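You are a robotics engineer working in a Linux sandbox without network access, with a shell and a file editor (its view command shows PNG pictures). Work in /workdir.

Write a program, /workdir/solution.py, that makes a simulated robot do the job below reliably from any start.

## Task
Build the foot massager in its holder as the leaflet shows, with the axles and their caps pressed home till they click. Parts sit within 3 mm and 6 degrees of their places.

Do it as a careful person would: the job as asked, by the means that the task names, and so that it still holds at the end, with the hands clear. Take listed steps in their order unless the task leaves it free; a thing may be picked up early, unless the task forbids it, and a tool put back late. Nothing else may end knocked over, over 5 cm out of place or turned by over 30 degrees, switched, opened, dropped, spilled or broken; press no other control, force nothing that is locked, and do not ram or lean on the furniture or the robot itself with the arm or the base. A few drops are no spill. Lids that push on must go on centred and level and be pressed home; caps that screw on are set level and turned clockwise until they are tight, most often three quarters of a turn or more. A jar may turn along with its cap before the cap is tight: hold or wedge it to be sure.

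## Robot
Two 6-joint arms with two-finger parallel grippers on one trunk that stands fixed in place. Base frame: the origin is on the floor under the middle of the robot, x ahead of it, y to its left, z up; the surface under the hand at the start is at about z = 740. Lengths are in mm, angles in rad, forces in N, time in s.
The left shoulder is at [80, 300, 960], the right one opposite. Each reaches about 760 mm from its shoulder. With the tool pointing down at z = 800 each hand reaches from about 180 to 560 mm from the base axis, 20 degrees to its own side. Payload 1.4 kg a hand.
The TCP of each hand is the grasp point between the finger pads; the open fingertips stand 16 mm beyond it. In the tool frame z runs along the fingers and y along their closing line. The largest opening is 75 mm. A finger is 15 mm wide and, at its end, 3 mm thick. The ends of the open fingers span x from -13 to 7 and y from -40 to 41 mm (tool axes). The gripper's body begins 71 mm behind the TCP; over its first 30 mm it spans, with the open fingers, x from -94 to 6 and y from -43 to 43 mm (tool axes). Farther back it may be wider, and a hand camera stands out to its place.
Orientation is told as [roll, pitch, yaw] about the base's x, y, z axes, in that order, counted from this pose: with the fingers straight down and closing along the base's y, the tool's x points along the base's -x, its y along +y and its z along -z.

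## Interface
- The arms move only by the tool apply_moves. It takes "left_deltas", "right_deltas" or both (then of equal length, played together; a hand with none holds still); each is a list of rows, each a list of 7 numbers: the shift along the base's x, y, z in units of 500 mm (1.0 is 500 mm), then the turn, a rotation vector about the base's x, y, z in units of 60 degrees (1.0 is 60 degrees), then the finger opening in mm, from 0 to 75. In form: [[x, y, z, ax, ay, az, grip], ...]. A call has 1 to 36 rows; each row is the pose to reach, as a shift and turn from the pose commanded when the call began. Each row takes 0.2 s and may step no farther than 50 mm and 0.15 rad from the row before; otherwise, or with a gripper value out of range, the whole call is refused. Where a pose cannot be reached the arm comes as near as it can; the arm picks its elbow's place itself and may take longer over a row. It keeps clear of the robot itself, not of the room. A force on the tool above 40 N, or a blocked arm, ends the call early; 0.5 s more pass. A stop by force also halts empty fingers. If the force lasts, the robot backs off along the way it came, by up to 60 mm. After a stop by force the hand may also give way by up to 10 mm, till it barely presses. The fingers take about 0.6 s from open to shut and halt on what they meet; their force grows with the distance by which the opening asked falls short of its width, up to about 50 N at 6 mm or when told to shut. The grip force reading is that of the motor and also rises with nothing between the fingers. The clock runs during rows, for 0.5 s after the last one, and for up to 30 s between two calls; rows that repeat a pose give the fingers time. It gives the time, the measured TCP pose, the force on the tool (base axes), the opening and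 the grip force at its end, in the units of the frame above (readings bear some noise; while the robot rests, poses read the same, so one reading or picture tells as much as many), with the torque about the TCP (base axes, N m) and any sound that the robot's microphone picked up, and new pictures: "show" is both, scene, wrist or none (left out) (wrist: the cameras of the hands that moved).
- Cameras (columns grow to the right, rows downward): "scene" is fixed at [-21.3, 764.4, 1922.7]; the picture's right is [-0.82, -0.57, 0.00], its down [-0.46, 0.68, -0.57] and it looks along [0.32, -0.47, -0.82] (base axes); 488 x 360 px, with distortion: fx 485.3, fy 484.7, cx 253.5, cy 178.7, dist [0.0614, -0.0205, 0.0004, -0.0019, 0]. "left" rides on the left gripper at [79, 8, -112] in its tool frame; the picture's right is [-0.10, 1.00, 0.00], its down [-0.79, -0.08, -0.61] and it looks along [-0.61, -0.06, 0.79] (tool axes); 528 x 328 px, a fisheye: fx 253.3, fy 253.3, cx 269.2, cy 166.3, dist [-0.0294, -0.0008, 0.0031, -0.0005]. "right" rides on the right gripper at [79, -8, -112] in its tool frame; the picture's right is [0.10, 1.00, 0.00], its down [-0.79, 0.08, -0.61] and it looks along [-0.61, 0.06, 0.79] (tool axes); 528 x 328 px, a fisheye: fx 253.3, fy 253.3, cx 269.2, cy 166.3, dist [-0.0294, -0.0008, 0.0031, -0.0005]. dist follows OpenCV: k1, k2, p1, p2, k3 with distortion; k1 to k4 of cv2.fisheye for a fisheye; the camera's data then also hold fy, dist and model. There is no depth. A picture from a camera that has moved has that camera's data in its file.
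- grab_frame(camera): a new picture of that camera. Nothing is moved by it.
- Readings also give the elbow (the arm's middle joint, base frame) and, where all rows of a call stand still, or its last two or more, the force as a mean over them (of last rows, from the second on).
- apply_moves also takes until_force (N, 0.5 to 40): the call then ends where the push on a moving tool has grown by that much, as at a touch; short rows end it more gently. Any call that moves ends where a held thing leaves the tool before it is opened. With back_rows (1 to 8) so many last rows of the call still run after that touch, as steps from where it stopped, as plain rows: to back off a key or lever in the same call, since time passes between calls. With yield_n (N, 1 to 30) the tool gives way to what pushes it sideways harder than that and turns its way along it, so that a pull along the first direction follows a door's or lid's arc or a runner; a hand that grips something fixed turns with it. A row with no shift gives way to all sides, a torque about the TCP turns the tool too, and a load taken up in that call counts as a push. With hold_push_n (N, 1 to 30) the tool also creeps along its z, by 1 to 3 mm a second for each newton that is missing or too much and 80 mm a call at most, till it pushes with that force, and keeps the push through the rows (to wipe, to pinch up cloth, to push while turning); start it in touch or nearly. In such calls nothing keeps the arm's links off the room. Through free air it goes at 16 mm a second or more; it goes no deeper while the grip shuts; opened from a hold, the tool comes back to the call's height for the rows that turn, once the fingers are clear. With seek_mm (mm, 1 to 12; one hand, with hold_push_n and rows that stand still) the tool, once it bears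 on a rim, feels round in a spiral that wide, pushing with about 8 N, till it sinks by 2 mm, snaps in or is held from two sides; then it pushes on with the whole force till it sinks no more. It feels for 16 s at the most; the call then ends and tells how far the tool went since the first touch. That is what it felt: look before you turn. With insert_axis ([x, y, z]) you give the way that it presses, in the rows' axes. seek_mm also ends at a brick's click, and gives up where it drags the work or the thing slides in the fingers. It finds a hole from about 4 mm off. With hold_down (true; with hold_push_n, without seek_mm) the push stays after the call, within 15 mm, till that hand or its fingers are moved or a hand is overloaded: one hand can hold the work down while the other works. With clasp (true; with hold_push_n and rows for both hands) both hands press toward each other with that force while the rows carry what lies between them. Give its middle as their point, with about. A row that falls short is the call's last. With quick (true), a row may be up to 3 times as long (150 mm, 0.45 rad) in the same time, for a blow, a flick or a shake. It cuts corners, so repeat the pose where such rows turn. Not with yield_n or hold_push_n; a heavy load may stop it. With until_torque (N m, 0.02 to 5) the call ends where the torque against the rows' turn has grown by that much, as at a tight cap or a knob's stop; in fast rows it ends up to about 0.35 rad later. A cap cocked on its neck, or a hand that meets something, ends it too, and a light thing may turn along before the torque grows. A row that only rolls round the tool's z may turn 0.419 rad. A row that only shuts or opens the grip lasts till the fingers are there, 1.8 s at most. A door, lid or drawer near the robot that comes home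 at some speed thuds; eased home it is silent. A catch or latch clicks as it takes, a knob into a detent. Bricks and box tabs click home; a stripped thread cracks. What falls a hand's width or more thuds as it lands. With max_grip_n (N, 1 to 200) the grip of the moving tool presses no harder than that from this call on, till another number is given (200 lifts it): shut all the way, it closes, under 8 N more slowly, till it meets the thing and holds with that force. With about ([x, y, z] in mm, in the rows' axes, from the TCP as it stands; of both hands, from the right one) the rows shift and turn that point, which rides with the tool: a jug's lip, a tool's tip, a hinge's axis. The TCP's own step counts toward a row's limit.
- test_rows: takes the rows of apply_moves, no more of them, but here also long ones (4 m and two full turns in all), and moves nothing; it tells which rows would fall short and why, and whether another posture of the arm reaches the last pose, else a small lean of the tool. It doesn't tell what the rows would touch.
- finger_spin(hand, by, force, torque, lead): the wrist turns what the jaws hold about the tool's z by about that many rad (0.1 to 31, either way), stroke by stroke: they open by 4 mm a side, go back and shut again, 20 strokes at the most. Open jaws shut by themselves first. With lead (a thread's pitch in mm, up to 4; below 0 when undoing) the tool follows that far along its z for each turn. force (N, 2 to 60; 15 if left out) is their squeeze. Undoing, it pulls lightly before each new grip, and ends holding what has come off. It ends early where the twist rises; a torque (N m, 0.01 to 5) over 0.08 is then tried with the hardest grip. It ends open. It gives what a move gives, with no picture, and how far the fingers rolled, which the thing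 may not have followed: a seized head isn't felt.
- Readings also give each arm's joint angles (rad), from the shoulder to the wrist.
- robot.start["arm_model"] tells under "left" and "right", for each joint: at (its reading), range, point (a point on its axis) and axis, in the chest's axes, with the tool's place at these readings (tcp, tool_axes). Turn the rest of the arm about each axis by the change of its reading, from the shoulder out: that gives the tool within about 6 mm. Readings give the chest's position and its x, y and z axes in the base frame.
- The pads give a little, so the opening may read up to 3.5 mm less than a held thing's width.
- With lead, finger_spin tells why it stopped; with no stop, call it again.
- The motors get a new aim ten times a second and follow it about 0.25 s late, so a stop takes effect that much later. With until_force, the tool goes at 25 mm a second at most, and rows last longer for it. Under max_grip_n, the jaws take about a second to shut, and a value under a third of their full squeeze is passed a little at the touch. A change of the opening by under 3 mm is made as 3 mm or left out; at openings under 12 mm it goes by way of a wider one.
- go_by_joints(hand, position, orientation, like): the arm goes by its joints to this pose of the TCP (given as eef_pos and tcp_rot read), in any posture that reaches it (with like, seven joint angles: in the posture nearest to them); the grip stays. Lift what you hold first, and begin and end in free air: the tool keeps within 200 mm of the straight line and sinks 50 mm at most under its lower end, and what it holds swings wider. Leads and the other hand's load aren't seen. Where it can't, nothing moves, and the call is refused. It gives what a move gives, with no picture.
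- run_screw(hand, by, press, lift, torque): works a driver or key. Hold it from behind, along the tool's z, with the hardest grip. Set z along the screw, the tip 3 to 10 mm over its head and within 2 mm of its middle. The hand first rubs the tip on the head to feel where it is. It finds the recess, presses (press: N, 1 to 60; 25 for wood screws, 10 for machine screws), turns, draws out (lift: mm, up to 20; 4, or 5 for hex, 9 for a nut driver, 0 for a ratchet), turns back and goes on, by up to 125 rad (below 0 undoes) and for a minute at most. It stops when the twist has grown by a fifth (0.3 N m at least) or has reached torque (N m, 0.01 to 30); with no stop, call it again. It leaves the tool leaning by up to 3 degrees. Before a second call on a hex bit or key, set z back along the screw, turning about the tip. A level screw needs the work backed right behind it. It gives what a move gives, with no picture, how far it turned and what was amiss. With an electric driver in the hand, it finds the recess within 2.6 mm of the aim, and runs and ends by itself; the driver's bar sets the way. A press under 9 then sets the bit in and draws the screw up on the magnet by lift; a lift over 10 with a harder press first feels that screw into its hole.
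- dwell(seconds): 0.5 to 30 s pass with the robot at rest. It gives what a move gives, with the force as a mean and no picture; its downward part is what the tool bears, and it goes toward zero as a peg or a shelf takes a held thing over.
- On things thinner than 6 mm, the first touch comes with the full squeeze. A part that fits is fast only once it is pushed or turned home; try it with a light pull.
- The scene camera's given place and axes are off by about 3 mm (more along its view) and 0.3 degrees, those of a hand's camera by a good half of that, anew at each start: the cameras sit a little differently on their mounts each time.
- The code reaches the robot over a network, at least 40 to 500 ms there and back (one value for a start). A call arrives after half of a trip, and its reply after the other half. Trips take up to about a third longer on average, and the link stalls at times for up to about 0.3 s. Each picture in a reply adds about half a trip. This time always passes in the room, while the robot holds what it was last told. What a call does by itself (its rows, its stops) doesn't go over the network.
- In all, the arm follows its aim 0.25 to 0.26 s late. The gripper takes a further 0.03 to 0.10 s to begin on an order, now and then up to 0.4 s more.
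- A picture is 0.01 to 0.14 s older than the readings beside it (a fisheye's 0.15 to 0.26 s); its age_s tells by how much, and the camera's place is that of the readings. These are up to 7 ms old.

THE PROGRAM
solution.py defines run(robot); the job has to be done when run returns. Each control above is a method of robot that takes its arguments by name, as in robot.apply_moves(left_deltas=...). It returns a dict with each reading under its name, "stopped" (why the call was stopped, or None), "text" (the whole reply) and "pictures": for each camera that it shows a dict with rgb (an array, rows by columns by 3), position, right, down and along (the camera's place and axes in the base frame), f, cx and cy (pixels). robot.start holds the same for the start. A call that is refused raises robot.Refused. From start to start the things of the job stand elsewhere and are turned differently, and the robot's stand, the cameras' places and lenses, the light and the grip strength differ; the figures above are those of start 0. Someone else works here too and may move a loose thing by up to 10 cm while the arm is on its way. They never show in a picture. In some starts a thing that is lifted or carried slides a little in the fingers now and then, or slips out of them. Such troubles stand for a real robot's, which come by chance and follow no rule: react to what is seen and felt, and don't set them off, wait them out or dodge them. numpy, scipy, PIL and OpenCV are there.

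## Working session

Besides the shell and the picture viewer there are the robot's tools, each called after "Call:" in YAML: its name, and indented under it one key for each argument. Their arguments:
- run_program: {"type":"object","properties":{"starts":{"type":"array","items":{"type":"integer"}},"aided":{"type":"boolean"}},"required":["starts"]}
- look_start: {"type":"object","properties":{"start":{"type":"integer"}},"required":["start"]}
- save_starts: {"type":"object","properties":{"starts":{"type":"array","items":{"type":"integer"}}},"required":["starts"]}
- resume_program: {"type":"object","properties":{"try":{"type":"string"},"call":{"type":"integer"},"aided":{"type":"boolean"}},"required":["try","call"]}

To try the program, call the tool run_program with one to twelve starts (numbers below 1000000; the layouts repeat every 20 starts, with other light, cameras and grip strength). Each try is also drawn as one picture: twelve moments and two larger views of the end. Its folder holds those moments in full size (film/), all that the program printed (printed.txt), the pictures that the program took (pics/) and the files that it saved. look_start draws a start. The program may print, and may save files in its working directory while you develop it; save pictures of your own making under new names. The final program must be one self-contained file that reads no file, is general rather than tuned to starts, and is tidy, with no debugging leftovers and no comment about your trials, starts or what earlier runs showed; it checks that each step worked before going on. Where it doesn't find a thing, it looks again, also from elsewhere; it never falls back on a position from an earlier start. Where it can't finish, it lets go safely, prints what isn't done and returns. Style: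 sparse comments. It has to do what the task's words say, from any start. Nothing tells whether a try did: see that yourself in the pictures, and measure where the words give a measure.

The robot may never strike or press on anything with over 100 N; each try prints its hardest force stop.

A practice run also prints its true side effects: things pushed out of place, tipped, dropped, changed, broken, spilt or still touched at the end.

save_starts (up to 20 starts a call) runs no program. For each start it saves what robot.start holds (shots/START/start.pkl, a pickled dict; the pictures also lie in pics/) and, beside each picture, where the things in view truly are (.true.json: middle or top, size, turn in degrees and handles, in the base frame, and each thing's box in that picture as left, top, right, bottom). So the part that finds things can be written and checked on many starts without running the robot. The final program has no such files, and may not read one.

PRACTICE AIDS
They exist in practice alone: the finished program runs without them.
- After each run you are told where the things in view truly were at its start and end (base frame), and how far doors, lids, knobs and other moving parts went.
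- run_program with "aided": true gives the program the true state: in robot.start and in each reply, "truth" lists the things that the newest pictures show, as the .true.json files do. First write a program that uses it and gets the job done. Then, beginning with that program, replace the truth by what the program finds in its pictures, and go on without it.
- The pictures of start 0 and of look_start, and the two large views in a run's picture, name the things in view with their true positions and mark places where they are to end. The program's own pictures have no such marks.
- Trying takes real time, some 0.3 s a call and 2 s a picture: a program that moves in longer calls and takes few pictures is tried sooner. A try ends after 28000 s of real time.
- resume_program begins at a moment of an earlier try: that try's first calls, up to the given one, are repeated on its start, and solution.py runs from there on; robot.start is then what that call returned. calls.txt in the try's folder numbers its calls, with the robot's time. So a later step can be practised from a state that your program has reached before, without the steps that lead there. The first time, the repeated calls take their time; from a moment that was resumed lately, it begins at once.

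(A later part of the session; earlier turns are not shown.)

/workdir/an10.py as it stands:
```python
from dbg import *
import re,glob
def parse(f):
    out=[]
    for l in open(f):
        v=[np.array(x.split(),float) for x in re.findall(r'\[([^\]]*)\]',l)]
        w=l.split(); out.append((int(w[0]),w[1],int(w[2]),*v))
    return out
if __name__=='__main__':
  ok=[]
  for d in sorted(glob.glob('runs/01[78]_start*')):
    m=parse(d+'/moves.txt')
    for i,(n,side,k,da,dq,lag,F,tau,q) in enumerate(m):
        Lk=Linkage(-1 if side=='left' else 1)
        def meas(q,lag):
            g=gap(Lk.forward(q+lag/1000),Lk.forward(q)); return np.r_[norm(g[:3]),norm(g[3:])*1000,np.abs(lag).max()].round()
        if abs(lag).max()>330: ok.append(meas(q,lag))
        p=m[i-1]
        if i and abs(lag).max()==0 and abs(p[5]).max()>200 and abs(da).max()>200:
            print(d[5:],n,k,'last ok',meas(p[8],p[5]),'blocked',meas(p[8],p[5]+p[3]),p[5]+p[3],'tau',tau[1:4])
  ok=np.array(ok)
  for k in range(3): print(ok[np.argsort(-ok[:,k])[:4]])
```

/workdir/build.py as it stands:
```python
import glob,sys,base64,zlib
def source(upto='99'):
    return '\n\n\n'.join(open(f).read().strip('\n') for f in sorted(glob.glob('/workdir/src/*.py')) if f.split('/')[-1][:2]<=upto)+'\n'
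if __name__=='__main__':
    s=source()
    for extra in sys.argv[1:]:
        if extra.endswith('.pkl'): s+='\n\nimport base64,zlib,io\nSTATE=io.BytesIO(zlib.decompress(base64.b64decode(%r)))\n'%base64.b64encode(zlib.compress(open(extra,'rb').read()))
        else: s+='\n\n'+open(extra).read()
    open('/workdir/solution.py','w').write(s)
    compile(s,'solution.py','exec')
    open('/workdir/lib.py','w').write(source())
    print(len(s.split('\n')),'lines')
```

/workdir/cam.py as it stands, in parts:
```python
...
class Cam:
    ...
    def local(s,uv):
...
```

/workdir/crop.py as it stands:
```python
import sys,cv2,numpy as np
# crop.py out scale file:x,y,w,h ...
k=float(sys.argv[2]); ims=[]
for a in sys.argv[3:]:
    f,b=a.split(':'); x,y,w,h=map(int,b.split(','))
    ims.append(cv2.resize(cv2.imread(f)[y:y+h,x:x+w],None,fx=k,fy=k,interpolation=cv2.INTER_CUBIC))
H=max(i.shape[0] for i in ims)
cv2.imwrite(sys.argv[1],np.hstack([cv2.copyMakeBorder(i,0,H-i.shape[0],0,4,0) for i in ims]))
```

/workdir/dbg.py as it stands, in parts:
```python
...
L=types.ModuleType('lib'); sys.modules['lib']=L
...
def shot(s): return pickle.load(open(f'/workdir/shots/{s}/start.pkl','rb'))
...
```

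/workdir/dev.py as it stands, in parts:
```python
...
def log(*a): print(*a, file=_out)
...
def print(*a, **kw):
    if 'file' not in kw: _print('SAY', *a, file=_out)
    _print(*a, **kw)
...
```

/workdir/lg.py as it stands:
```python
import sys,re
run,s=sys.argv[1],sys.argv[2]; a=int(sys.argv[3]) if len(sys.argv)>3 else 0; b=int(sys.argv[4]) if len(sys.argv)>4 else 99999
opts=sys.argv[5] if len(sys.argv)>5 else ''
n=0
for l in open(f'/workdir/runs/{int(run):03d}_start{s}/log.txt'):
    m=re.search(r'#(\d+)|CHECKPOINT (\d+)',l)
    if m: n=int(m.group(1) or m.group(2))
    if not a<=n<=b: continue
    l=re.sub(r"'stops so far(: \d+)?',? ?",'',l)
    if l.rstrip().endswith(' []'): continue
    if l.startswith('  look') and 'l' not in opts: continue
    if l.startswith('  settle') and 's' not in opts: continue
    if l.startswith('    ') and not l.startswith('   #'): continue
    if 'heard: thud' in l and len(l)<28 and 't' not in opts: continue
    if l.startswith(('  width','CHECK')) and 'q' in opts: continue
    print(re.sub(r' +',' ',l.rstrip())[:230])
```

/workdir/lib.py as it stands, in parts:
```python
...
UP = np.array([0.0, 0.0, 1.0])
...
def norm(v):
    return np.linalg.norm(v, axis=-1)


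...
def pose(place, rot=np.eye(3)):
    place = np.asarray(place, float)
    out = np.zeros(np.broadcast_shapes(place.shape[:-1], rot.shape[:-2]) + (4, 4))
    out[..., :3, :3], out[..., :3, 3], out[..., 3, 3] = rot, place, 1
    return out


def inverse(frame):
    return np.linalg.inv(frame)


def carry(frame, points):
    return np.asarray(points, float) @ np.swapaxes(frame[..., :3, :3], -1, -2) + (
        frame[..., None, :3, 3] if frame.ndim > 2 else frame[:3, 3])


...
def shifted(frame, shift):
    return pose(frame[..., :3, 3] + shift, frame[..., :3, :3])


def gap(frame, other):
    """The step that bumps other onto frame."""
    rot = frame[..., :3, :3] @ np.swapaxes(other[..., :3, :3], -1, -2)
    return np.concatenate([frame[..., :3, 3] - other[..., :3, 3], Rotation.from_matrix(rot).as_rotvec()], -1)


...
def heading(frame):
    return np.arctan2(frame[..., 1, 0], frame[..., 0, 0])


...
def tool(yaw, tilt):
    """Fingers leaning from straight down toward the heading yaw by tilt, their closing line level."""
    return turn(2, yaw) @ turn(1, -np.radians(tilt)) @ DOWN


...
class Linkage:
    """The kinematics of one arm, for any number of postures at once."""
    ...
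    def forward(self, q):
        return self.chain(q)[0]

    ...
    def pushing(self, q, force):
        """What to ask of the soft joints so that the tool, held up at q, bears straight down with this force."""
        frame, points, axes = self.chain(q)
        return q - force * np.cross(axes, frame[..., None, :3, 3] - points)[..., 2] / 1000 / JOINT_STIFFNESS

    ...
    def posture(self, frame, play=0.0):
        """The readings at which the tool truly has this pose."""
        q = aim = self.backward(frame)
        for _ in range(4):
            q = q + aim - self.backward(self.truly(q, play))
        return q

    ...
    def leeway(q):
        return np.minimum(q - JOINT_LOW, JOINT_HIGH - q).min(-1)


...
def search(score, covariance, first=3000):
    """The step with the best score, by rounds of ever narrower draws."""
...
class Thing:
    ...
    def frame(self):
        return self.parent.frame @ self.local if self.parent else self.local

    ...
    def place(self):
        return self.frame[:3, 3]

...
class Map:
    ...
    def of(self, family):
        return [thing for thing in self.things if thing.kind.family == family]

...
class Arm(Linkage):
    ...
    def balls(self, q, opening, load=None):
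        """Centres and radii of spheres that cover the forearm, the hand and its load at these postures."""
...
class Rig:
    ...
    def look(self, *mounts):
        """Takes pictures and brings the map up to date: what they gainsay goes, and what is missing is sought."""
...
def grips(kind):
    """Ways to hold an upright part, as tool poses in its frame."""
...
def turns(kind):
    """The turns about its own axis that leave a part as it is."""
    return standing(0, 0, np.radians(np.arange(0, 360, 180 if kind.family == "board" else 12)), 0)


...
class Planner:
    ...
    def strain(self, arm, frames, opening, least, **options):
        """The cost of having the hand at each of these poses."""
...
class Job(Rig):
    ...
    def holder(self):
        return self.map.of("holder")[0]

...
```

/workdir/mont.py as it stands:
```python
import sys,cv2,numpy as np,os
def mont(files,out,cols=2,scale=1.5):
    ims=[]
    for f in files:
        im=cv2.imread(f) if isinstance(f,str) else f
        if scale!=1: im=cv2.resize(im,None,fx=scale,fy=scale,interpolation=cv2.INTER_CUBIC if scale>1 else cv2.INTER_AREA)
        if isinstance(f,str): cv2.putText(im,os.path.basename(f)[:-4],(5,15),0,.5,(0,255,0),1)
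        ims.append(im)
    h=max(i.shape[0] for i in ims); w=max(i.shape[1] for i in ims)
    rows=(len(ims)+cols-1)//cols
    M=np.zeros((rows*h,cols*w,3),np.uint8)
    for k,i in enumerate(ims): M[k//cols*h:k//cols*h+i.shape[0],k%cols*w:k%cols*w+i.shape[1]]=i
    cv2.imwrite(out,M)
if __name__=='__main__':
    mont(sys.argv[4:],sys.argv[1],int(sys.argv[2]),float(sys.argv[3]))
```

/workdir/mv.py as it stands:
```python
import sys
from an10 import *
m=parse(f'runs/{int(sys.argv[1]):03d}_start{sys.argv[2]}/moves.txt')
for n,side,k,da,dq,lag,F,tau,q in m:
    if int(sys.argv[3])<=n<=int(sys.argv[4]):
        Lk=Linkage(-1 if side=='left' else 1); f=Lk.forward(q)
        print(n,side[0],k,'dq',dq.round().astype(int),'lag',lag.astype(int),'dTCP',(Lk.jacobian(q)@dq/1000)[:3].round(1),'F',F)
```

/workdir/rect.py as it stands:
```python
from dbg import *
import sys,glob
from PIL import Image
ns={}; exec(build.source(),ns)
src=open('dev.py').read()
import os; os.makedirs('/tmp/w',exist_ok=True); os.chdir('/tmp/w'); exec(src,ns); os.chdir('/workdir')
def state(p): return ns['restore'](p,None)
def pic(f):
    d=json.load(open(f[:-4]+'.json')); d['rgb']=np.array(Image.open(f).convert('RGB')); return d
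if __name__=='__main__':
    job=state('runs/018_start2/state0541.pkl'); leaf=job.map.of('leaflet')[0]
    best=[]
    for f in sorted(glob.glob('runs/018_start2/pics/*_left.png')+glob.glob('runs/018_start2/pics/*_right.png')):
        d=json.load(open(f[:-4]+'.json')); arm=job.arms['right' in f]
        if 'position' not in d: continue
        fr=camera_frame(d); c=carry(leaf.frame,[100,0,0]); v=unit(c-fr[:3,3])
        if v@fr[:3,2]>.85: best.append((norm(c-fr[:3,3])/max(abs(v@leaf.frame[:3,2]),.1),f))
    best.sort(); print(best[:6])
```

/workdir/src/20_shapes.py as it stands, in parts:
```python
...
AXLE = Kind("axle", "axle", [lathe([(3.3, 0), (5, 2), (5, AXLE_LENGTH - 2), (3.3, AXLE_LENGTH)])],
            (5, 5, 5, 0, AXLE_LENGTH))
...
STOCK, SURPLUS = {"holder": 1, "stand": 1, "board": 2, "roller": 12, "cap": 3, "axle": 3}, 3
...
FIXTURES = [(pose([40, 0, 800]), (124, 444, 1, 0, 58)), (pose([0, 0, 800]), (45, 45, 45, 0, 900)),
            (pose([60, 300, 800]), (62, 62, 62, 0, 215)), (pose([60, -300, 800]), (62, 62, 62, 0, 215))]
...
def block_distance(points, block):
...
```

View /workdir/v/a.png

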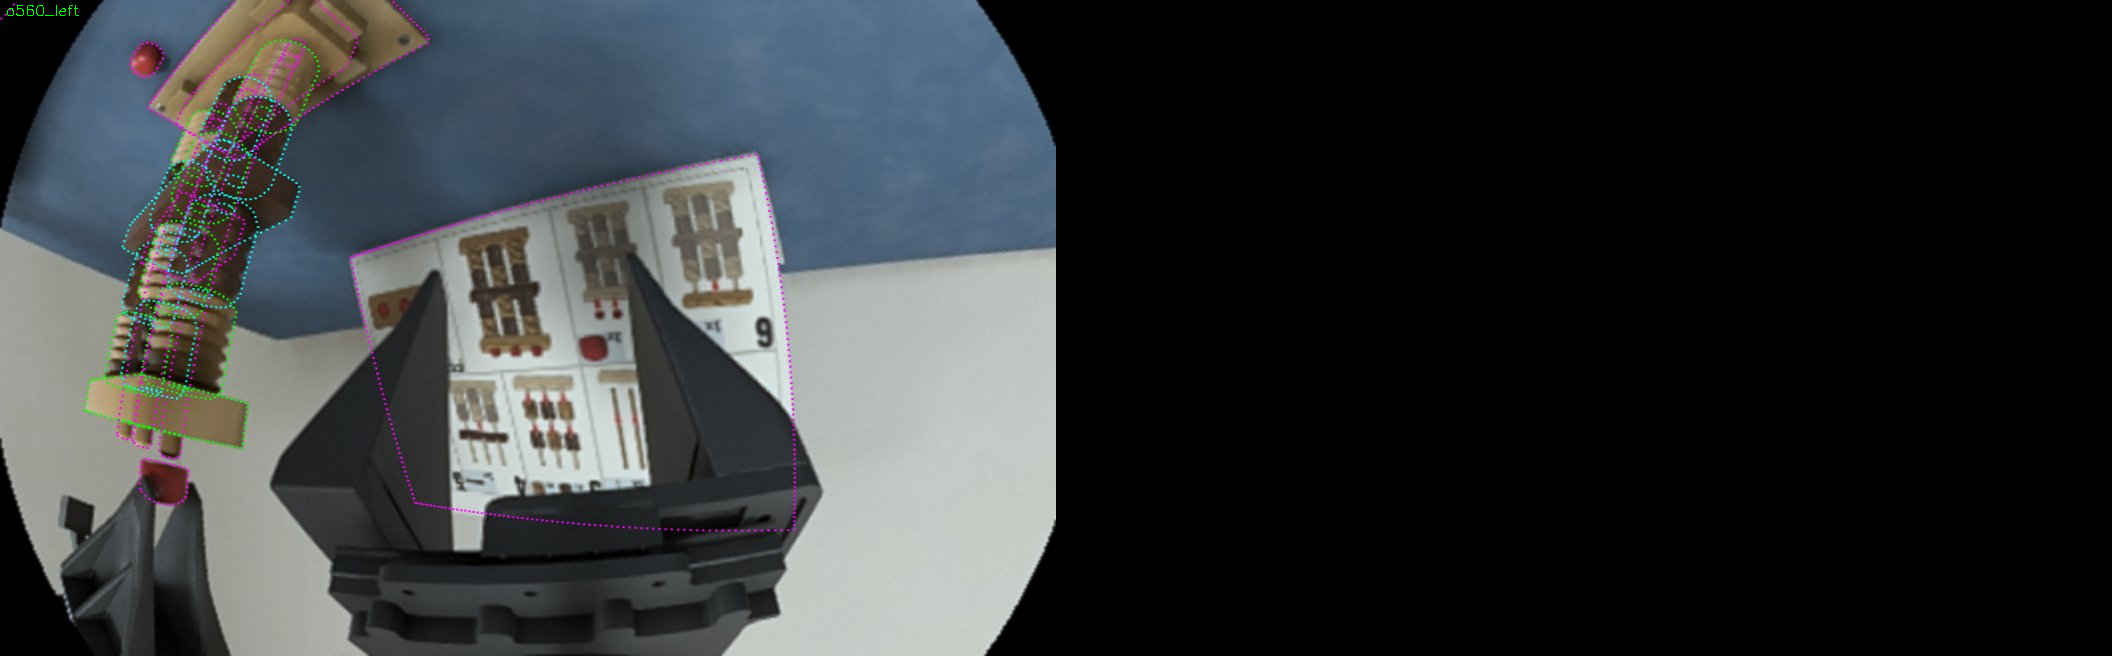

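```bash
cd /workdir && python3 crop.py v/a.png 5 $(for k in 616 620 622 628 630 632 637; do echo runs/024_start2/pics/${k}_left.png:58,200,48,62; done); python3 lg.py 24 2 0 9999 lsq | cut -c1-200; python3 mv.py 24 2 560 580; python3 mv.py 22 2 566 582
```

```text
 look #542 scene moved [ 0.1 -0. 0. ] 0.01deg sup 99590000000800008000400 0.3s
PLAN #542 the cap at 200 mm over hole 3 right [ 386. -272. 740.] [ 0.23 0.6 -0.77]
 look #544 right moved [-0. -1.5 0.8] 0.14deg sup 08090000000800009000180 0.2s
 look #546 right moved [-0. -0.2 0.5] 0.03deg sup 06090000000400009000090 0.3s
 settle #547 1 1 calls [ 3.7 0.5 1.2 0.1 -0.6 -1.4] -> [ 0.3 -1.5 -0.1 -0.9 -0.2 -0.4]
 look #549 right moved [-0.5 -0.3 -0.1] 0.12deg sup 08090000000900008000090 load [10.3 -1.5 18.6] [-37.1 0.6 -43.3] 0.83 0.2s
eye [-75.49 210.05 -11.26]
 look #556 right moved [0.8 0.4 0.9] 0.16deg sup 9996535059075 load [10.9 -1.5 18.1] [-37.1 0.6 -43.3] 0.90 0.4s
 look #556 left moved [1.4 1.3 0. ] 0.10deg sup 99906535500955009400705 0.5s
 look #560 right moved [-1.2 0.2 0.1] 0.16deg sup 998753507930075 load [11.1 -1.5 17.6] [-37.1 0.6 -43.3] 0.93 0.5s
 look #560 left moved [ 0.3 -0.1 0.4] 0.06deg sup 99807535500975009300705 0.5s
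 settle #562 2 2 calls [ 1.1 0.1 3.5 0.3 -0.1 0. ] -> [-0.1 -0.4 -0.1 -0.1 0.4 1.2]
D 2:-1.7/0 6:-7.0/0 9:-7.4/1 12:-8.0/2 16:-8.3/2 [ 0.53 -1.04 -8.34] 0.6323671370100316
 #575 ['heard: snap']
P #577 8:-8.7/6 14:-12.0/13snap [-0.49 -2.12 -8.94] 0.6466132605431516
561 r 5 dq [  2 -11   7  -2   1   3] lag [ -2   7 -12   2   5   3] dTCP [-2.  -0.3  2.8] F [3.5 2.2 1.1]
562 r 5 dq [  0   0   0 -12  13  15] lag [ 0  0  0  2  0 -3] dTCP [2.8 0.9 0.8] F [-0.6  0.1 -1.1]
563 r 12 dq [ 1 19  0  0  0 -2] lag [-1 28  0  0  0  1] dTCP [ 0.2  0.8 -9.2] F [-0.5 -1.7  0.4]
565 r 2 dq [ 1 11  0  0  1  0] lag [-2 25  0  0  0  2] dTCP [ 0.1  0.4 -5.2] F [-1.9 -3.3  0. ]
567 r 2 dq [0 0 2 0 0 0] lag [-1 31 -2  0 -1  2] dTCP [-0.1 -0.3 -0.5] F [-0.4 -1.3  0.6]
569 r 2 dq [-2  2 -2  0 -1  0] lag [ 1 35  0  0  0  1] dTCP [ 1.  -0.3 -0.6] F [-1.3 -2.3  2. ]
571 r 2 dq [ 0  1  0 -2  1  0] lag [ 0 42  0  2 -1  1] dTCP [ 0.3  0.3 -0.4] F [-3.1 -3.3  1.7]
573 r 4 dq [ 0  0  0  4  6 -2] lag [ 0 48 35 77 26  0] dTCP [ 0.4 -1.4 -1. ] F [-1.3 -1.7  5.6]
575 r 4 dq [ 0  3  3  4  3 -2] lag [  0  81  58 134  47   1] dTCP [-0.7 -1.3 -3.3] F [ 0.8  0.8 12.8]
577 r 6 dq [ -2  -5  -2 -10  -9   3] lag [ 2  3  0  5  4 -1] dTCP [1.3 1.7 4.2] F [ 0.2 -0.8 -0.2]
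578 r 1 dq [0 0 0 0 0 0] lag [ 2  3  0  5  4 -2] dTCP [-0.  0.  0.] F [ 0.4 -0.8 -0.3]
579 r 4 dq [  -5   28 -210  186    0   -2] lag [ -5  32 -35  39  -1   1] dTCP [-1.8 -5.5 40.7] F [-4.7 -4.  -3.2]
568 r 11 dq [ 0 12  0  0  0  0] lag [ 0 30 -1  0 -1  0] dTCP [ 0.4  0.1 -6.2] F [-1.1 -1.9 -0.1]
569 r 1 dq [0 9 0 0 0 0] lag [ 0 25  0  0 -1  0] dTCP [ 0.1  0.3 -4.2] F [-0.9 -4.2 -0.9]
570 r 1 dq [0 0 0 0 0 0] lag [ 0 29  0  0 -1  0] dTCP [-0.  0. -0.] F [-0.3  0.2  0.9]
571 r 1 dq [-1  2  0  0  1  0] lag [ 1 32  0  0 -1  0] dTCP [ 0.4 -0.2 -0.6] F [-1.9 -3.2  1.1]
572 r 1 dq [0 0 0 0 0 0] lag [ 0 36  0  0 -1  0] dTCP [-0.2  0.2 -0. ] F [ 0.3 -1.1  1.9]
573 r 1 dq [ 0 14  0 -2  0  0] lag [ 0 26  0  2 -1  0] dTCP [ 0.4  0.6 -6.6] F [-1.4 -2.1 -0.5]
574 r 2 dq [ 0 -1  2  0 -1 -2] lag [  0  26  15  39 -12   1] dTCP [-0.3 -0.5 -0.1] F [2.  3.7 6.3]
575 r 3 dq [-2  2  0  2 -2  0] lag [  2  48  33  76 -23   1] dTCP [ 0.1 -0.6 -1.2] F [1.  2.3 9.7]
576 r 3 dq [ 3  1  1  1 -2 -2] lag [ -1  71  49 113 -34   3] dTCP [-1.4  0.5 -1.1] F [ 0.1  2.  13.3]
577 r 3 dq [ 0  2  0  6  0 -1] lag [ -1  94  67 146 -47   3] dTCP [-0.7 -1.  -1.2] F [ 0.7  0.3 15.6]
578 r 3 dq [0 1 1 2 0 0] lag [ -1 117  83 184 -59   3] dTCP [-0.4 -0.3 -0.9] F [-0.3 -1.3 17.5]
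579 r 3 dq [-2 12  0  2  1 -2] lag [  1 136 105 230 -76   4] dTCP [ 0.7 -1.  -5.9] F [-1.2 -2.3 20. ]
580 r 10 dq [  1 -13  -9 -12   5   7] lag [-1  5  7  6 -3 -3] dTCP [ 2.6  3.5 10.8] F [0.8 1.1 2.6]
582 r 1 dq [-1 -1 11 -2  1 -1] lag [ 0  6 -4  8 -3 -2] dTCP [-0.7 -1.9 -3.3] F [1.1 2.7 2.5]
```

View /workdir/v/a.png

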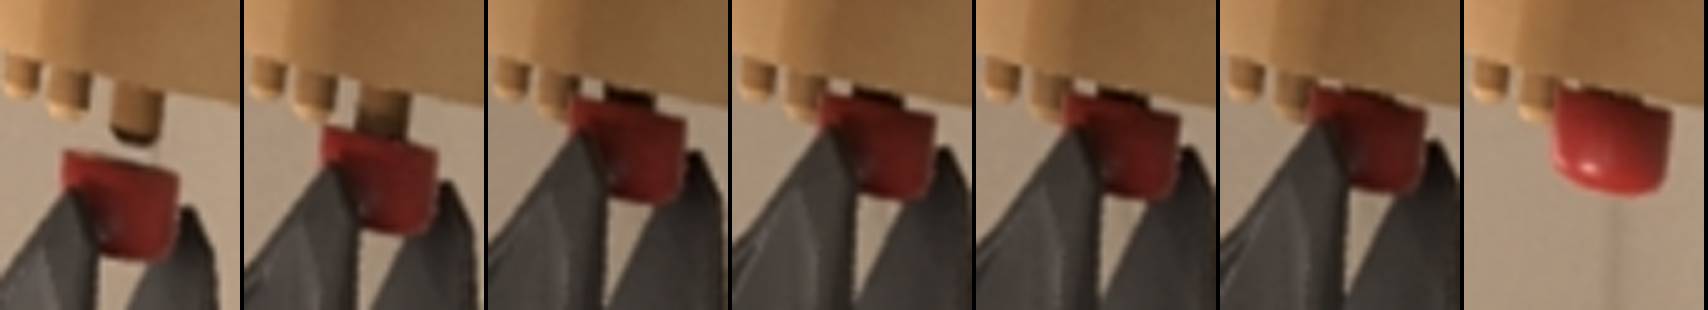

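```bash
cd /workdir
cat > an13.py <<'E'
from rect import *
from an10 import parse
import re
for s in (1,2,5,6,7):
    m={r[0]:r for r in parse(f'runs/018_start{s}/moves.txt')}
    for l in open(f'runs/018_start{s}/log.txt'):
        if 'snap' in l or 'blocked' in l:
            n=int(re.search(r'#(\d+)',l).group(1))
            if n not in m: continue
            out=[]
            for k in (n-1,n):
                _,side,_,da,dq,lag,F,tau,q=m[k]; L=Linkage(-1 if side=='left' else 1)
                per=L.pushing(q,1.)-q
                out.append('cmd %.0f read %.0f dist %.0f'%(lag[3]/1000/per[3],F[2],norm((L.forward(q+lag/1000)-L.forward(q))[:3,3])))
            print(s,n,side,'snap' in l,'blocked' in l,' | '.join(out),'mm/N %.1f'%(norm((L.forward(L.pushing(q,25))-L.forward(q))[:3,3])/25),q)
E
python3 an13.py; grep -h "out of reach\|blocked" runs/018_start*/log.txt | cut -c1-420 | head -8
```

```text
1 58 left True False cmd 26 read 18 dist 109 | cmd 31 read 18 dist 126 mm/N 4.8 [ 0.14  0.36  2.15  0.16  0.7  -0.98]
1 100 right True False cmd 25 read 20 dist 165 | cmd 30 read 22 dist 189 mm/N 7.2 [ 0.66  0.73  1.62  0.07  0.85 -0.64]
1 130 right True False cmd 20 read 16 dist 126 | cmd 24 read 18 dist 146 mm/N 6.6 [ 0.55  0.65  1.77  0.03  0.75 -0.72]
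1 660 right False True cmd 29 read 22 dist 185 | cmd 0 read 2 dist 0 mm/N 7.4 [ 0.86  0.68  1.04  0.66  1.45 -0.09]
   #660 ['stops so far: 1', 'stopped in row 5 (right hand): the arm was blocked (hand on something outside); the commanded pose is now the measured one', 'stops so far']
SAY Trying again: the right arm was stopped (stopped in row 5 (right hand): the arm was blocked (hand on something outside); the commanded pose is now the measured one).
   #655 ['stops so far: 1', 'stopped in row 4 (right hand): the arm was blocked (hand on something outside); the commanded pose is now the measured one', 'stops so far']
SAY Trying again: the right arm was stopped (stopped in row 4 (right hand): the arm was blocked (hand on something outside); the commanded pose is now the measured one).
   #111 ['heard: snap', 'stops so far: 1', 'stopped in row 5 (right hand): the arm was blocked; the commanded pose is now the measured one', 'stops so far']
SAY Trying again: the right arm was stopped (stopped in row 5 (right hand): the arm was blocked; the commanded pose is now the measured one).
   #192 ['stops so far: 2', 'stopped in row 5 (right hand): the arm was blocked; the commanded pose is now the measured one', 'stops so far']
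SAY Trying again: the right arm was stopped (stopped in row 5 (right hand): the arm was blocked; the commanded pose is now the measured one).Traceback (most recent call last):
  File "/workdir/an13.py", line 8, in <module>
    n=int(re.search(r'#(\d+)',l).group(1))
          ^^^^^^^^^^^^^^^^^^^^^^^^^^^^
AttributeError: 'NoneType' object has no attribute 'group'
```

```bash
cd /workdir && sed -i "s/if 'snap' in l or 'blocked' in l:/if ('snap' in l or 'blocked' in l) and l.startswith('   #'):/" an13.py && python3 an13.py | tail -n +5; grep -h "out of reach" runs/018_start6/log.txt | cut -c1-300 | head -2; python3 - <<'E'
import pickle
d=pickle.load(open('/workdir/shots/6/start.pkl','rb'))
print([j['range'] for j in d['arm_model']['right']['joints']] if 'joints' in d['arm_model']['right'] else d['arm_model']['right'])
E
```

```text
2 47 left True False cmd 25 read 17 dist 103 | cmd 29 read 20 dist 118 mm/N 4.7 [ 0.24  0.28  2.32 -0.02  0.71 -0.72]
2 74 right True False cmd 24 read 18 dist 140 | cmd 29 read 21 dist 161 mm/N 6.3 [ 0.61  0.53  1.99 -0.1   0.77 -0.62]
2 103 right True False cmd 19 read 15 dist 104 | cmd 24 read 16 dist 121 mm/N 5.6 [ 0.5   0.44  2.09 -0.04  0.71 -0.72]
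2 655 right False True cmd 40 read 31 dist 165 | cmd 0 read 3 dist 0 mm/N 5.2 [0.94 0.6  1.09 0.95 1.86 0.51]
5 47 right True False cmd 20 read 14 dist 163 | cmd 24 read 16 dist 193 mm/N 8.7 [ 0.88  0.81  1.57 -0.16  0.97 -0.34]
5 79 right True False cmd 24 read 19 dist 181 | cmd 29 read 19 dist 208 mm/N 8.0 [ 0.82  0.74  1.76 -0.24  0.94 -0.39]
5 111 right True True cmd 28 read 20 dist 190 | cmd 0 read 3 dist 0 mm/N 7.6 [ 0.75  0.61  1.94 -0.31  0.91 -0.45]
5 192 right False True cmd 27 read 31 dist 189 | cmd 0 read 3 dist 0 mm/N 7.3 [ 0.73  0.6   1.91 -0.23  0.86 -0.42]
5 275 right False True cmd 28 read 32 dist 191 | cmd 0 read 3 dist 0 mm/N 7.4 [ 0.74  0.6   1.91 -0.25  0.86 -0.41]
5 359 right False True cmd 28 read 31 dist 191 | cmd 0 read 2 dist 0 mm/N 7.4 [ 0.74  0.61  1.91 -0.28  0.84 -0.4 ]
5 443 right False True cmd 28 read 31 dist 191 | cmd 0 read 4 dist 0 mm/N 7.4 [ 0.73  0.61  1.96 -0.39  0.8  -0.38]
5 526 right False True cmd 28 read 31 dist 191 | cmd 0 read 3 dist 0 mm/N 7.3 [ 0.72  0.62  1.97 -0.42  0.78 -0.36]
5 607 right False True cmd 28 read 32 dist 189 | cmd 0 read 3 dist 0 mm/N 7.3 [ 0.72  0.63  1.97 -0.45  0.75 -0.34]
5 691 right False True cmd 29 read 31 dist 191 | cmd 0 read 3 dist 0 mm/N 7.3 [ 0.71  0.63  2.02 -0.55  0.75 -0.31]
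6 48 right True False cmd 19 read 16 dist 93 | cmd 25 read 18 dist 109 mm/N 4.9 [-0.03  0.52  1.93  0.27  0.68 -0.93]
6 75 right True False cmd 21 read 15 dist 84 | cmd 27 read 18 dist 97 mm/N 4.5 [-0.14  0.55  1.86  0.44  0.64 -1.1 ]
6 103 right True False cmd 20 read 16 dist 92 | cmd 26 read 20 dist 105 mm/N 4.7 [-0.24  0.49  1.99  0.25  0.71 -0.91]
7 55 right True True cmd 20 read 15 dist 193 | cmd 0 read -1 dist 0 mm/N 10.3 [ 0.65  0.83  1.57 -0.32  1.35 -0.07]
7 134 right False True cmd 18 read 23 dist 190 | cmd 0 read 2 dist 0 mm/N 9.8 [ 0.65  0.85  1.42 -0.09  1.33 -0.1 ]
7 215 right False True cmd 18 read 22 dist 190 | cmd 0 read 2 dist 0 mm/N 10.0 [ 0.65  0.83  1.47 -0.16  1.34 -0.07]
7 294 right False True cmd 18 read 22 dist 197 | cmd 0 read 2 dist 0 mm/N 10.3 [ 0.65  0.85  1.48 -0.23  1.33 -0.06]
7 375 right False True cmd 18 read 21 dist 208 | cmd 0 read 2 dist 0 mm/N 10.8 [ 0.65  0.85  1.6  -0.45  1.33 -0.03]
7 456 right False True cmd 14 read 20 dist 182 | cmd 0 read 4 dist 0 mm/N 11.7 [ 0.7   0.9   1.66 -0.71  1.56  0.07]
7 497 right False True cmd 15 read 16 dist 185 | cmd 0 read 2 dist 0 mm/N 11.8 [ 0.7   0.9   1.74 -0.86  1.56  0.07]
7 575 right False True cmd 14 read 16 dist 189 | cmd 0 read 2 dist 0 mm/N 12.1 [ 0.71  1.    1.79 -1.2   1.59  0.09]
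   #159 ["right hand out of reach, approached as far as the arm can: row 1 (row 1: the arm can't take that pose from this posture; short by 0.0 mm and 0.07 rad)", 'heard: thud']
SAY Trying again: the right arm was stopped (out of reach).
{'at': [-0.83252, 0.07295, 0.0, 1.68878, 1.38527, 1.57813, -0.81559], 'range': [[-2.58309, 3.01942], [-1.53589, 2.05949], [0.0, 0.0], [0.03491, 3.05433], [-1.53589, 1.53589], [0.03491, 3.10669], [-2.05949, 2.05949]], 'point': [[60.0, -300.0, -40.9], [73.5, -314.8, 0.0], [73.5, -314.8, 0.0], [86.4, -329.0, 263.3], [256.0, -515.3, 275.7], [282.3, -544.3, 201.5], [255.4, -515.1, 166.4]], 'axis': [[0.0, 0.0, 1.0], [0.7396, 0.673, 0.0], [0.0, 0.0, 0.0], [0.7396, 0.673, 0.0], [0.7396, 0.673, 0.0], [-0.673, 0.7396, 0.0055], [-0.0091, -0.0009, -1.0]], 'slides': [False, False, False, False, False, False, False], 'tcp': [210.2, -514.5, 35.8], 'tool_axes': [[-0.9998, 0.0169, 0.0091], [0.0169, 0.9999, -0.0011], [-0.0091, -0.0009, -1.0]]}
```

```bash
cd /workdir && cat > an13.py <<'E'
from rect import *
from an10 import parse
import re
for s in (1,2,5,6,7):
    m={r[0]:r for r in parse(f'runs/018_start{s}/moves.txt')}
    c=0
    for l in open(f'runs/018_start{s}/log.txt'):
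        if ('snap' in l or 'blocked' in l) and l.startswith('   #'):
            n=int(re.search(r'#(\d+)',l).group(1)); c+=1
            if n not in m or c>5: continue
            _,side,_,da,dq,lag,F,tau,q=m[n-1]; L=Linkage(-1 if side=='left' else 1)
            lag=(lag+da)/1000 if 'blocked' in l else m[n][5]/1000
            g=gap(L.forward(q+lag),L.forward(q))
            print(s,n,'snap' in l,'BLOCK' if 'blocked' in l else '     ','lag',lag,'d',g[:3].round(),round(norm(g[:3])),'rot %.2f'%norm(g[3:]), re.findall(r'row \d',l), m[n][2])
for s in (1,2):
    best=[]
    for r in parse(f'runs/018_start{s}/moves.txt'):
        _,side,_,da,dq,lag,F,tau,q=r; L=Linkage(-1 if side=='left' else 1); g=gap(L.forward(q+lag/1000),L.forward(q))
        best.append((round(norm(g[:3])),round(norm(g[3:]),2),r[0],lag))
    print(sorted(best,key=lambda b:-b[0])[:3])
E
python3 an13.py; python3 mv.py 18 6 155 162;  grep "^15[89] " runs/018_start6/moves.txt | sed 's/.* q //'
```

```text
1 58 True       lag [-0.    0.1   0.09  0.23  0.24  0.03] d [-87.  48. -77.] 125 rot 0.49 [] 3
1 100 True       lag [-0.    0.15  0.11  0.34  0.17  0.01] d [ -93. -104. -128.] 189 rot 0.64 [] 3
1 130 True       lag [-0.    0.12  0.09  0.26  0.16  0.01] d [ -72.  -71. -104.] 146 rot 0.50 [] 3
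1 660 False BLOCK lag [-0.    0.19  0.14  0.42  0.03  0.  ] d [ -93. -117. -147.] 210 rot 0.75 ['row 5'] 3
2 47 True       lag [-0.    0.09  0.08  0.24  0.21 -0.01] d [-78.  51. -73.] 118 rot 0.46 [] 2
2 74 True       lag [-0.01  0.12  0.1   0.32  0.18  0.01] d [ -83.  -91. -103.] 160 rot 0.58 [] 3
2 103 True       lag [-0.01  0.1   0.08  0.23  0.17  0.  ] d [-63. -62. -82.] 121 rot 0.44 [] 3
2 655 False BLOCK lag [-0.01  0.21  0.15  0.33 -0.09 -0.  ] d [ -87. -100. -125.] 182 rot 0.71 ['row 4'] 2
5 47 True       lag [-0.    0.14  0.1   0.36  0.1   0.01] d [ -71. -112. -140.] 193 rot 0.62 [] 4
5 79 True       lag [-0.01  0.15  0.11  0.41  0.13  0.01] d [ -90. -128. -137.] 207 rot 0.69 [] 4
5 111 True BLOCK lag [-0.01  0.16  0.12  0.45  0.17  0.02] d [-108. -136. -132.] 218 rot 0.76 ['row 5'] 3
5 192 False BLOCK lag [ 0.    0.16  0.14  0.41  0.2  -0.01] d [-104. -134. -135.] 217 rot 0.73 ['row 5'] 3
5 275 False BLOCK lag [ 0.    0.16  0.14  0.42  0.2  -0.01] d [-104. -136. -135.] 219 rot 0.74 ['row 5'] 3
6 48 True       lag [0.   0.1  0.07 0.15 0.22 0.01] d [-71. -28. -77.] 109 rot 0.39 [] 3
6 75 True       lag [ 0.    0.1   0.06  0.11  0.23 -0.  ] d [-62. -24. -70.] 97 rot 0.35 [] 2
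6 103 True       lag [0.   0.1  0.07 0.15 0.21 0.  ] d [-75. -13. -73.] 105 rot 0.38 [] 2
7 55 True BLOCK lag [-0.    0.16  0.11  0.43  0.04  0.  ] d [-127. -106. -163.] 232 rot 0.70 ['row 7'] 5
7 134 False BLOCK lag [-0.    0.15  0.15  0.35  0.05 -0.  ] d [-124. -105. -158.] 226 rot 0.66 ['row 6'] 4
7 215 False BLOCK lag [ 0.    0.14  0.15  0.38  0.05 -0.01] d [-127. -106. -156.] 227 rot 0.67 ['row 6'] 4
7 294 False BLOCK lag [ 0.    0.14  0.16  0.38  0.05 -0.02] d [-129. -109. -164.] 236 rot 0.68 ['row 6'] 4
7 375 False BLOCK lag [-0.    0.14  0.17  0.43  0.04 -0.02] d [-136. -113. -175.] 249 rot 0.73 ['row 7'] 5
[(189, np.float64(0.64), 100, array([ -3., 151., 110., 344., 170.,  15.])), (185, np.float64(0.65), 659, array([ -1., 164., 122., 361.,  30.,   2.])), (165, np.float64(0.55), 99, array([ -2., 135.,  94., 291., 146.,  12.]))]
[(180, np.float64(0.69), 573, array([  -2.,  217.,  151.,  317., -100.,    5.])), (178, np.float64(0.69), 637, array([ -3., 210., 154., 324., -84.,   1.])), (177, np.float64(0.68), 597, array([ -3., 210., 158., 304., -90.,   2.]))]
155 r 5 dq [ -3   1  -9   0 -13   0] lag [ 3 -1  4  0  3  0] dTCP [1.8 0.6 3.3] F [-0.4  0.9 -0.8]
156 r 5 dq [ 8  0 -1  2 13 11] lag [-1  0  1 -2 -2  0] dTCP [-1.   1.9 -1. ] F [-0.9 -0.2 -0.7]
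157 r 9 dq [ 1 59 -6  6  0  0] lag [-1 23  7 -6  0  0] dTCP [  1.    0.3 -21.4] F [-1.1 -0.4  0.9]
158 r 7 dq [  -5  -31  122 -118   -3  -14] lag [ -8 -36  21 -32 -23 -14] dTCP [ -3.3  -1.4 -18.6] F [ 5.3 -1.2  2.1]
159 r 1 dq [ 2  3 -3  4  0  1] lag [0 0 0 0 0 0] dTCP [-0.2  1.  -0.2] F [ 0.3 -0.5  0.1]
161 r 8 dq [   1    5 -154  157   -2    0] lag [ -1  17 -16  20   2   0] dTCP [-2.1  1.  36.9] F [-6.6  1.  -1.9]
[-0.1   0.42  1.5   0.99  0.76 -1.14]
[-0.1   0.42  1.49  1.    0.76 -1.14]
```

```bash
cd /workdir && cat tr.py; cat > maps.py <<'E'
from dbg import *
class Fake:
    Refused=Exception
    def __init__(s,n): s.start=shot(n)
    def grab_frame(s,camera): return s.start
def layout(n):
    job=Job(Fake(n)); job.look(job.scene)
    for a in job.arms: job.look(a)
    job.look(job.scene)
    return job
if __name__=='__main__':
    for n in range(20):
        job=layout(n); M=job.map
        print(n,{f:len(M.of(f)) for f in STOCK},'holder',[t.place[:2].round() for t in M.of('holder')],'stand',[(t.place[:2].round(),round(np.degrees(heading(t.frame)))) for t in M.of('stand')],'cam',job.scene.place.round())
E
python3 maps.py | sed "s/np.float64//g; s/array//g; s/'//g"
```

```text
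import json,glob
def truth(s):
    T={}
    for c in ('scene','left','right'):
        for t in json.load(open(f'shots/{s}/pics/000_{c}.true.json'))['things']:
            T[(t['name'],tuple(t.get('centre',t.get('top',[0]))))]=t
    return list(T.values())
0 {holder: 1, stand: 1, board: 2, roller: 12, cap: 3, axle: 3} holder [([438.,  98.])] stand [(([ 410., -219.]), -82)] cam [ -23.  765. 1928.]
1 {holder: 1, stand: 1, board: 2, roller: 12, cap: 3, axle: 3} holder [([430., 102.])] stand [(([ 560., -191.]), -58)] cam [ 204. -615. 1429.]
2 {holder: 1, stand: 1, board: 2, roller: 12, cap: 3, axle: 3} holder [([379.,  52.])] stand [(([ 468., -239.]), -85)] cam [  86. -279. 1780.]
3 {holder: 1, stand: 1, board: 2, roller: 12, cap: 3, axle: 3} holder [([ 429., -102.])] stand [(([ 577., -400.]), -79)] cam [ 108.  691. 1442.]
4 {holder: 1, stand: 1, board: 2, roller: 12, cap: 3, axle: 3} holder [([ 427., -100.])] stand [(([ 526., -400.]), 67)] cam [ 112. -750. 1375.]
5 {holder: 1, stand: 1, board: 2, roller: 12, cap: 3, axle: 3} holder [([377., 154.])] stand [(([ 498., -119.]), 94)] cam [  29. -307. 1706.]
6 {holder: 1, stand: 1, board: 2, roller: 12, cap: 3, axle: 3} holder [([ 481., -249.])] stand [(([ 533., -574.]), -87)] cam [ 282. -162. 1833.]
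7 {holder: 1, stand: 1, board: 2, roller: 12, cap: 3, axle: 3} holder [([534.,  50.])] stand [(([ 631., -252.]), 96)] cam [-325.  790. 2289.]
8 {holder: 1, stand: 1, board: 2, roller: 12, cap: 3, axle: 3} holder [([429.,  94.])] stand [(([ 637., -160.]), 57)] cam [  82. 1137. 1676.]
9 {holder: 1, stand: 1, board: 2, roller: 12, cap: 3, axle: 3} holder [([426.,   3.])] stand [(([ 547., -158.]), 68)] cam [ -67. -678. 1373.]
10 {holder: 1, stand: 1, board: 2, roller: 12, cap: 3, axle: 3} holder [([ 487., -151.])] stand [(([ 587., -398.]), -86)] cam [ 120.  548. 1941.]
11 {holder: 1, stand: 1, board: 2, roller: 12, cap: 3, axle: 3} holder [([485., 150.])] stand [(([ 577., -141.]), 82)] cam [ -38. -432. 1676.]
12 {holder: 1, stand: 1, board: 1, roller: 12, cap: 3, axle: 3} holder [([ 530., -101.])] stand [(([ 638., -396.]), 73)] cam [ 318. -336. 1828.]
13 {holder: 1, stand: 1, board: 2, roller: 12, cap: 3, axle: 3} holder [([ 487., -150.])] stand [(([ 499., -420.]), 85)] cam [  96.  343. 1605.]
14 {holder: 1, stand: 1, board: 1, roller: 13, cap: 3, axle: 3} holder [([380.,  53.])] stand [(([ 478., -194.]), 89)] cam [ 169.   63. 1811.]
15 {holder: 1, stand: 1, board: 2, roller: 12, cap: 3, axle: 3} holder [([378.,  51.])] stand [(([ 547., -180.]), -75)] cam [  15.  -59. 1782.]
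16 {holder: 1, stand: 1, board: 2, roller: 12, cap: 3, axle: 3} holder [([429.,  -4.])] stand [(([ 523., -274.]), -84)] cam [ 196. -737. 1424.]
17 {holder: 1, stand: 1, board: 2, roller: 11, cap: 3, axle: 3} holder [([475.,  50.])] stand [(([ 575., -217.]), 85)] cam [  34.  707. 1478.]
18 {holder: 1, stand: 1, board: 2, roller: 12, cap: 3, axle: 3} holder [([ 433., -101.])] stand [(([ 526., -360.]), -87)] cam [ 101. -769. 1514.]
19 {holder: 1, stand: 1, board: 2, roller: 11, cap: 3, axle: 3} holder [([ 481., -150.])] stand [(([ 633., -426.]), 82)] cam [  95. -890. 1529.]
```

```bash
cd /workdir && cat > an14.py <<'E'
from maps import *
def most(arm,q):
    F=np.arange(10,60.)[:,None,None]
    a=arm.pushing(q[None],F); g=gap(arm.forward(a).reshape(-1,4,4),np.broadcast_to(arm.forward(q),a.shape[:2]+(4,4)).reshape(-1,4,4)).reshape(len(F),-1,6)
    c,r=arm.balls(a.reshape(-1,6),30)
    room=np.min([(block_distance(carry(inverse(f),c),b)-r).min(1) for f,b in FIXTURES],0).reshape(len(F),-1)
    ok=(norm(g[...,:3])<200)&(norm(g[...,3:])<.67)&(room>12)&(arm.leeway(a)>.03)
    return 9+np.cumprod(ok,0).sum(0)
side=grips(AXLE)
def hold(t,h): return pose([0,0,h],tool(0,t))@pose([3,0,-3])
sets={'side':side,'low':np.array([hold(t,h) for t in (50,55) for h in (110,130,150,170)]),'top':np.array([hold(t,212) for t in range(0,61,5)])}
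for n in range(20):
    job=layout(n); out=[]
    for name,H in sets.items():
        res=[]
        for seat in job.steps[0]:
            best=[]
            for arm in job.arms:
                fr=(job.holder.frame@seat.local@turns(AXLE)[None]@H[:,None]).reshape(-1,4,4)
                ok=np.isfinite(job.plan.strain(arm,fr,30,3))&np.isfinite(job.plan.strain(arm,shifted(fr,40*UP),30,3))
                best.append(most(arm,arm.posture(fr[ok])).max() if ok.any() else 0)
            res.append('%d/%d'%tuple(best))
        out.append(name+' '+' '.join(res))
    print(n,job.holder.place[:2].round(),' | '.join(out))
E
python3 an14.py
```

```text
0 [438.  98.] side 46/38 51/33 52/30 | low 52/42 56/36 59/31 | top 59/42 59/35 59/29
1 [430. 102.] side 48/38 53/33 54/30 | low 52/42 57/36 59/31 | top 59/42 59/34 59/30
2 [379.  52.] side 53/50 57/43 57/38 | low 57/54 59/47 59/41 | top 59/59 59/53 59/42
3 [ 429. -102.] side 29/52 32/53 38/47 | low 30/59 36/57 41/52 | top 29/59 33/59 40/59
4 [ 427. -100.] side 30/51 33/53 39/47 | low 31/59 37/58 43/54 | top 30/59 35/59 43/59
5 [377. 154.] side 57/36 56/33 51/28 | low 59/40 59/32 59/28 | top 59/38 59/32 59/26
6 [ 481. -249.] side 15/55 19/55 22/53 | low 0/59 18/59 21/57 | top 0/59 0/59 20/59
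7 [534.  50.] side 33/32 35/29 40/26 | low 34/33 39/29 43/26 | top 33/32 37/28 42/24
8 [429.  94.] side 48/36 51/32 50/29 | low 52/40 55/35 59/30 | top 58/39 59/33 59/28
9 [426.   3.] side 38/47 43/44 47/38 | low 41/52 46/47 51/42 | top 43/59 52/53 59/43
10 [ 487. -151.] side 23/48 26/47 30/43 | low 22/53 26/51 30/47 | top 20/59 24/57 29/48
11 [485. 150.] side 44/29 48/26 48/23 | low 49/30 53/26 56/22 | top 53/29 59/25 59/21
12 [ 530. -101.] side 22/40 25/39 28/36 | low 21/44 25/42 28/39 | top 21/48 23/43 27/37
13 [ 487. -150.] side 23/50 25/49 29/45 | low 21/55 25/53 29/49 | top 20/59 24/59 28/54
14 [380.  53.] side 52/50 56/43 59/38 | low 56/54 59/47 59/42 | top 59/59 59/53 59/43
15 [378.  51.] side 50/50 54/44 56/39 | low 54/54 59/48 59/42 | top 59/59 59/55 59/42
16 [429.  -4.] side 37/45 43/42 46/36 | low 41/50 46/45 50/39 | top 40/54 49/46 59/39
17 [475.  50.] side 39/36 40/32 45/28 | low 42/38 44/33 48/28 | top 41/35 48/31 56/28
18 [ 433. -101.] side 30/53 33/53 39/47 | low 31/59 36/58 42/54 | top 29/59 34/59 42/59
19 [ 481. -150.] side 22/51 25/50 29/46 | low 21/56 26/54 30/50 | top 20/59 24/59 28/56
```

```bash
cd /workdir && python3 lg.py 18 6 0 110 q | grep -v MAP | cut -c1-150 | head -14; python3 mv.py 18 6 41 50 | cut -c1-130;  python3 mv.py 18 7 49 56 | cut -c1-130
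```

```text
PLAN #23 the axle at -14 mm over hole 3 right [ 535. -524. 748.] [ 0.39 -0.78 -0.5 ]
 dipped #43 [ 0.1 0.7 -4.1] F [-1.2 -1. 3.1]
 #48 ['heard: snap']
 pressed #49 True [ -1.7 1.3 -15.2] 0.8 F [ 1.7 0.4 -1.3]
PLAN #52 the axle at -14 mm over hole 2 right [ 536. -574. 748.] [ 0.39 -0.78 -0.49]
 dipped #70 [ 1.6 0.8 -2.3] F [-2.4 -1.1 5. ]
 #75 ['heard: snap']
 pressed #76 True [ -4.5 0.7 -14.3] 0.9 F [ 1.1 1.7 -2. ]
PLAN #79 the axle at -14 mm over hole 1 right [ 537. -622. 748.] [ 0.67 -0.55 -0.5 ]
 dipped #98 [-1.2 0.3 -3.7] F [-2.7 0.4 4.1]
 #103 ['heard: snap']
 pressed #104 True [ -1.5 1.8 -13.7] 0.8 F [ 0.6 -1.4 0.2]
 seated [-0.2 0.1 -0.1] [-0.6 -0.1 57. ] 0.89 0.0
 seated [-0. 0.2 0.1] [-0.6 0.4 57. ] 0.88 0.0
42 r 5 dq [0 0 0 0 0 2] lag [ 0 -4  0  0  0  3] dTCP [-0.   0.   0.2] F [-0.6  0.2 -0.6]
43 r 7 dq [ 0 26 -2 -2  0  0] lag [ 0 32  2  2  0  0] dTCP [-1.7  0.1 -9.6] F [-1.2 -1.   3.1]
44 r 3 dq [-1  2  0  2  7  0] lag [ 1 38 27 51 72 -3] dTCP [-0.2 -1.3 -1.6] F [0.  0.8 5. ]
45 r 3 dq [-2  5  2  3  7 -7] lag [  3  53  39  75 104   3] dTCP [-1.1 -1.8 -3.5] F [ 1.5 -0.1  8.7]
46 r 3 dq [ 1  2  2  2  2 -2] lag [  1  71  51  99 142   3] dTCP [-1.2  0.3 -1.5] F [ 1.7  0.7 11.4]
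47 r 3 dq [0 2 2 4 3 0] lag [  1  90  63 122 179   2] dTCP [-1.3 -0.2 -1.5] F [ 1.1 -0.7 16.4]
48 r 3 dq [-2  9  4 -2  0 -5] lag [  3 101  73 150 218   5] dTCP [-1.6 -0.9 -4.5] F [ 0.4  0.2 18. ]
49 r 8 dq [  4   3  -5 -21  -9   0] lag [ -3 -13   1  16  -1   7] dTCP [4.6 2.8 2.2] F [ 1.7  0.4 -1.3]
50 r 1 dq [0 0 0 0 0 2] lag [ -3 -13   1  16  -1   5] dTCP [-0.1  0.1  0.1] F [ 1.9 -1.1 -1.3]
49 r 5 dq [-1  0  0 -5  0  0] lag [1 0 0 0 4 0] dTCP [ 0.9 -0.2  0.6] F [ 0.4 -0.6 -0.6]
50 r 9 dq [ 1 22 -1 -4  0  0] lag [-1 33  1  4  0  0] dTCP [ -1.6  -0.5 -12. ] F [-1.6  0.   2.2]
51 r 7 dq [ 0  3  2  5  0 -2] lag [  0  56  38 143  13   0] dTCP [-1.4 -0.8 -3.5] F [1.2 1.6 5.2]
52 r 5 dq [ 0  7  2  2  0 -2] lag [  0  78  56 215  20   1] dTCP [-1.4 -1.2 -5.6] F [2.9 2.8 7.5]
53 r 5 dq [ 0  5  0  1  0 -1] lag [ -1 103  76 288  27   1] dTCP [-0.7 -0.3 -3. ] F [ 0.4  0.9 12.4]
54 r 5 dq [1 3 7 2 0 0] lag [ -2 130  88 360  33   1] dTCP [-2.7 -1.2 -4.8] F [ 2.9  2.  15.2]
55 r 5 dq [  0  -5   9 -37   2  -2] lag [0 0 0 0 0 0] dTCP [3.2 2.1 6.4] F [-1.2 -1.8 -0.8]
56 l 6 dq [  -7 -130  -86  222    0   -1] lag [ -4 -19 -20  24   0  -1] dTCP [-4.2  5.5 40.1] F [-0.7 -1.1 -2.9]
```

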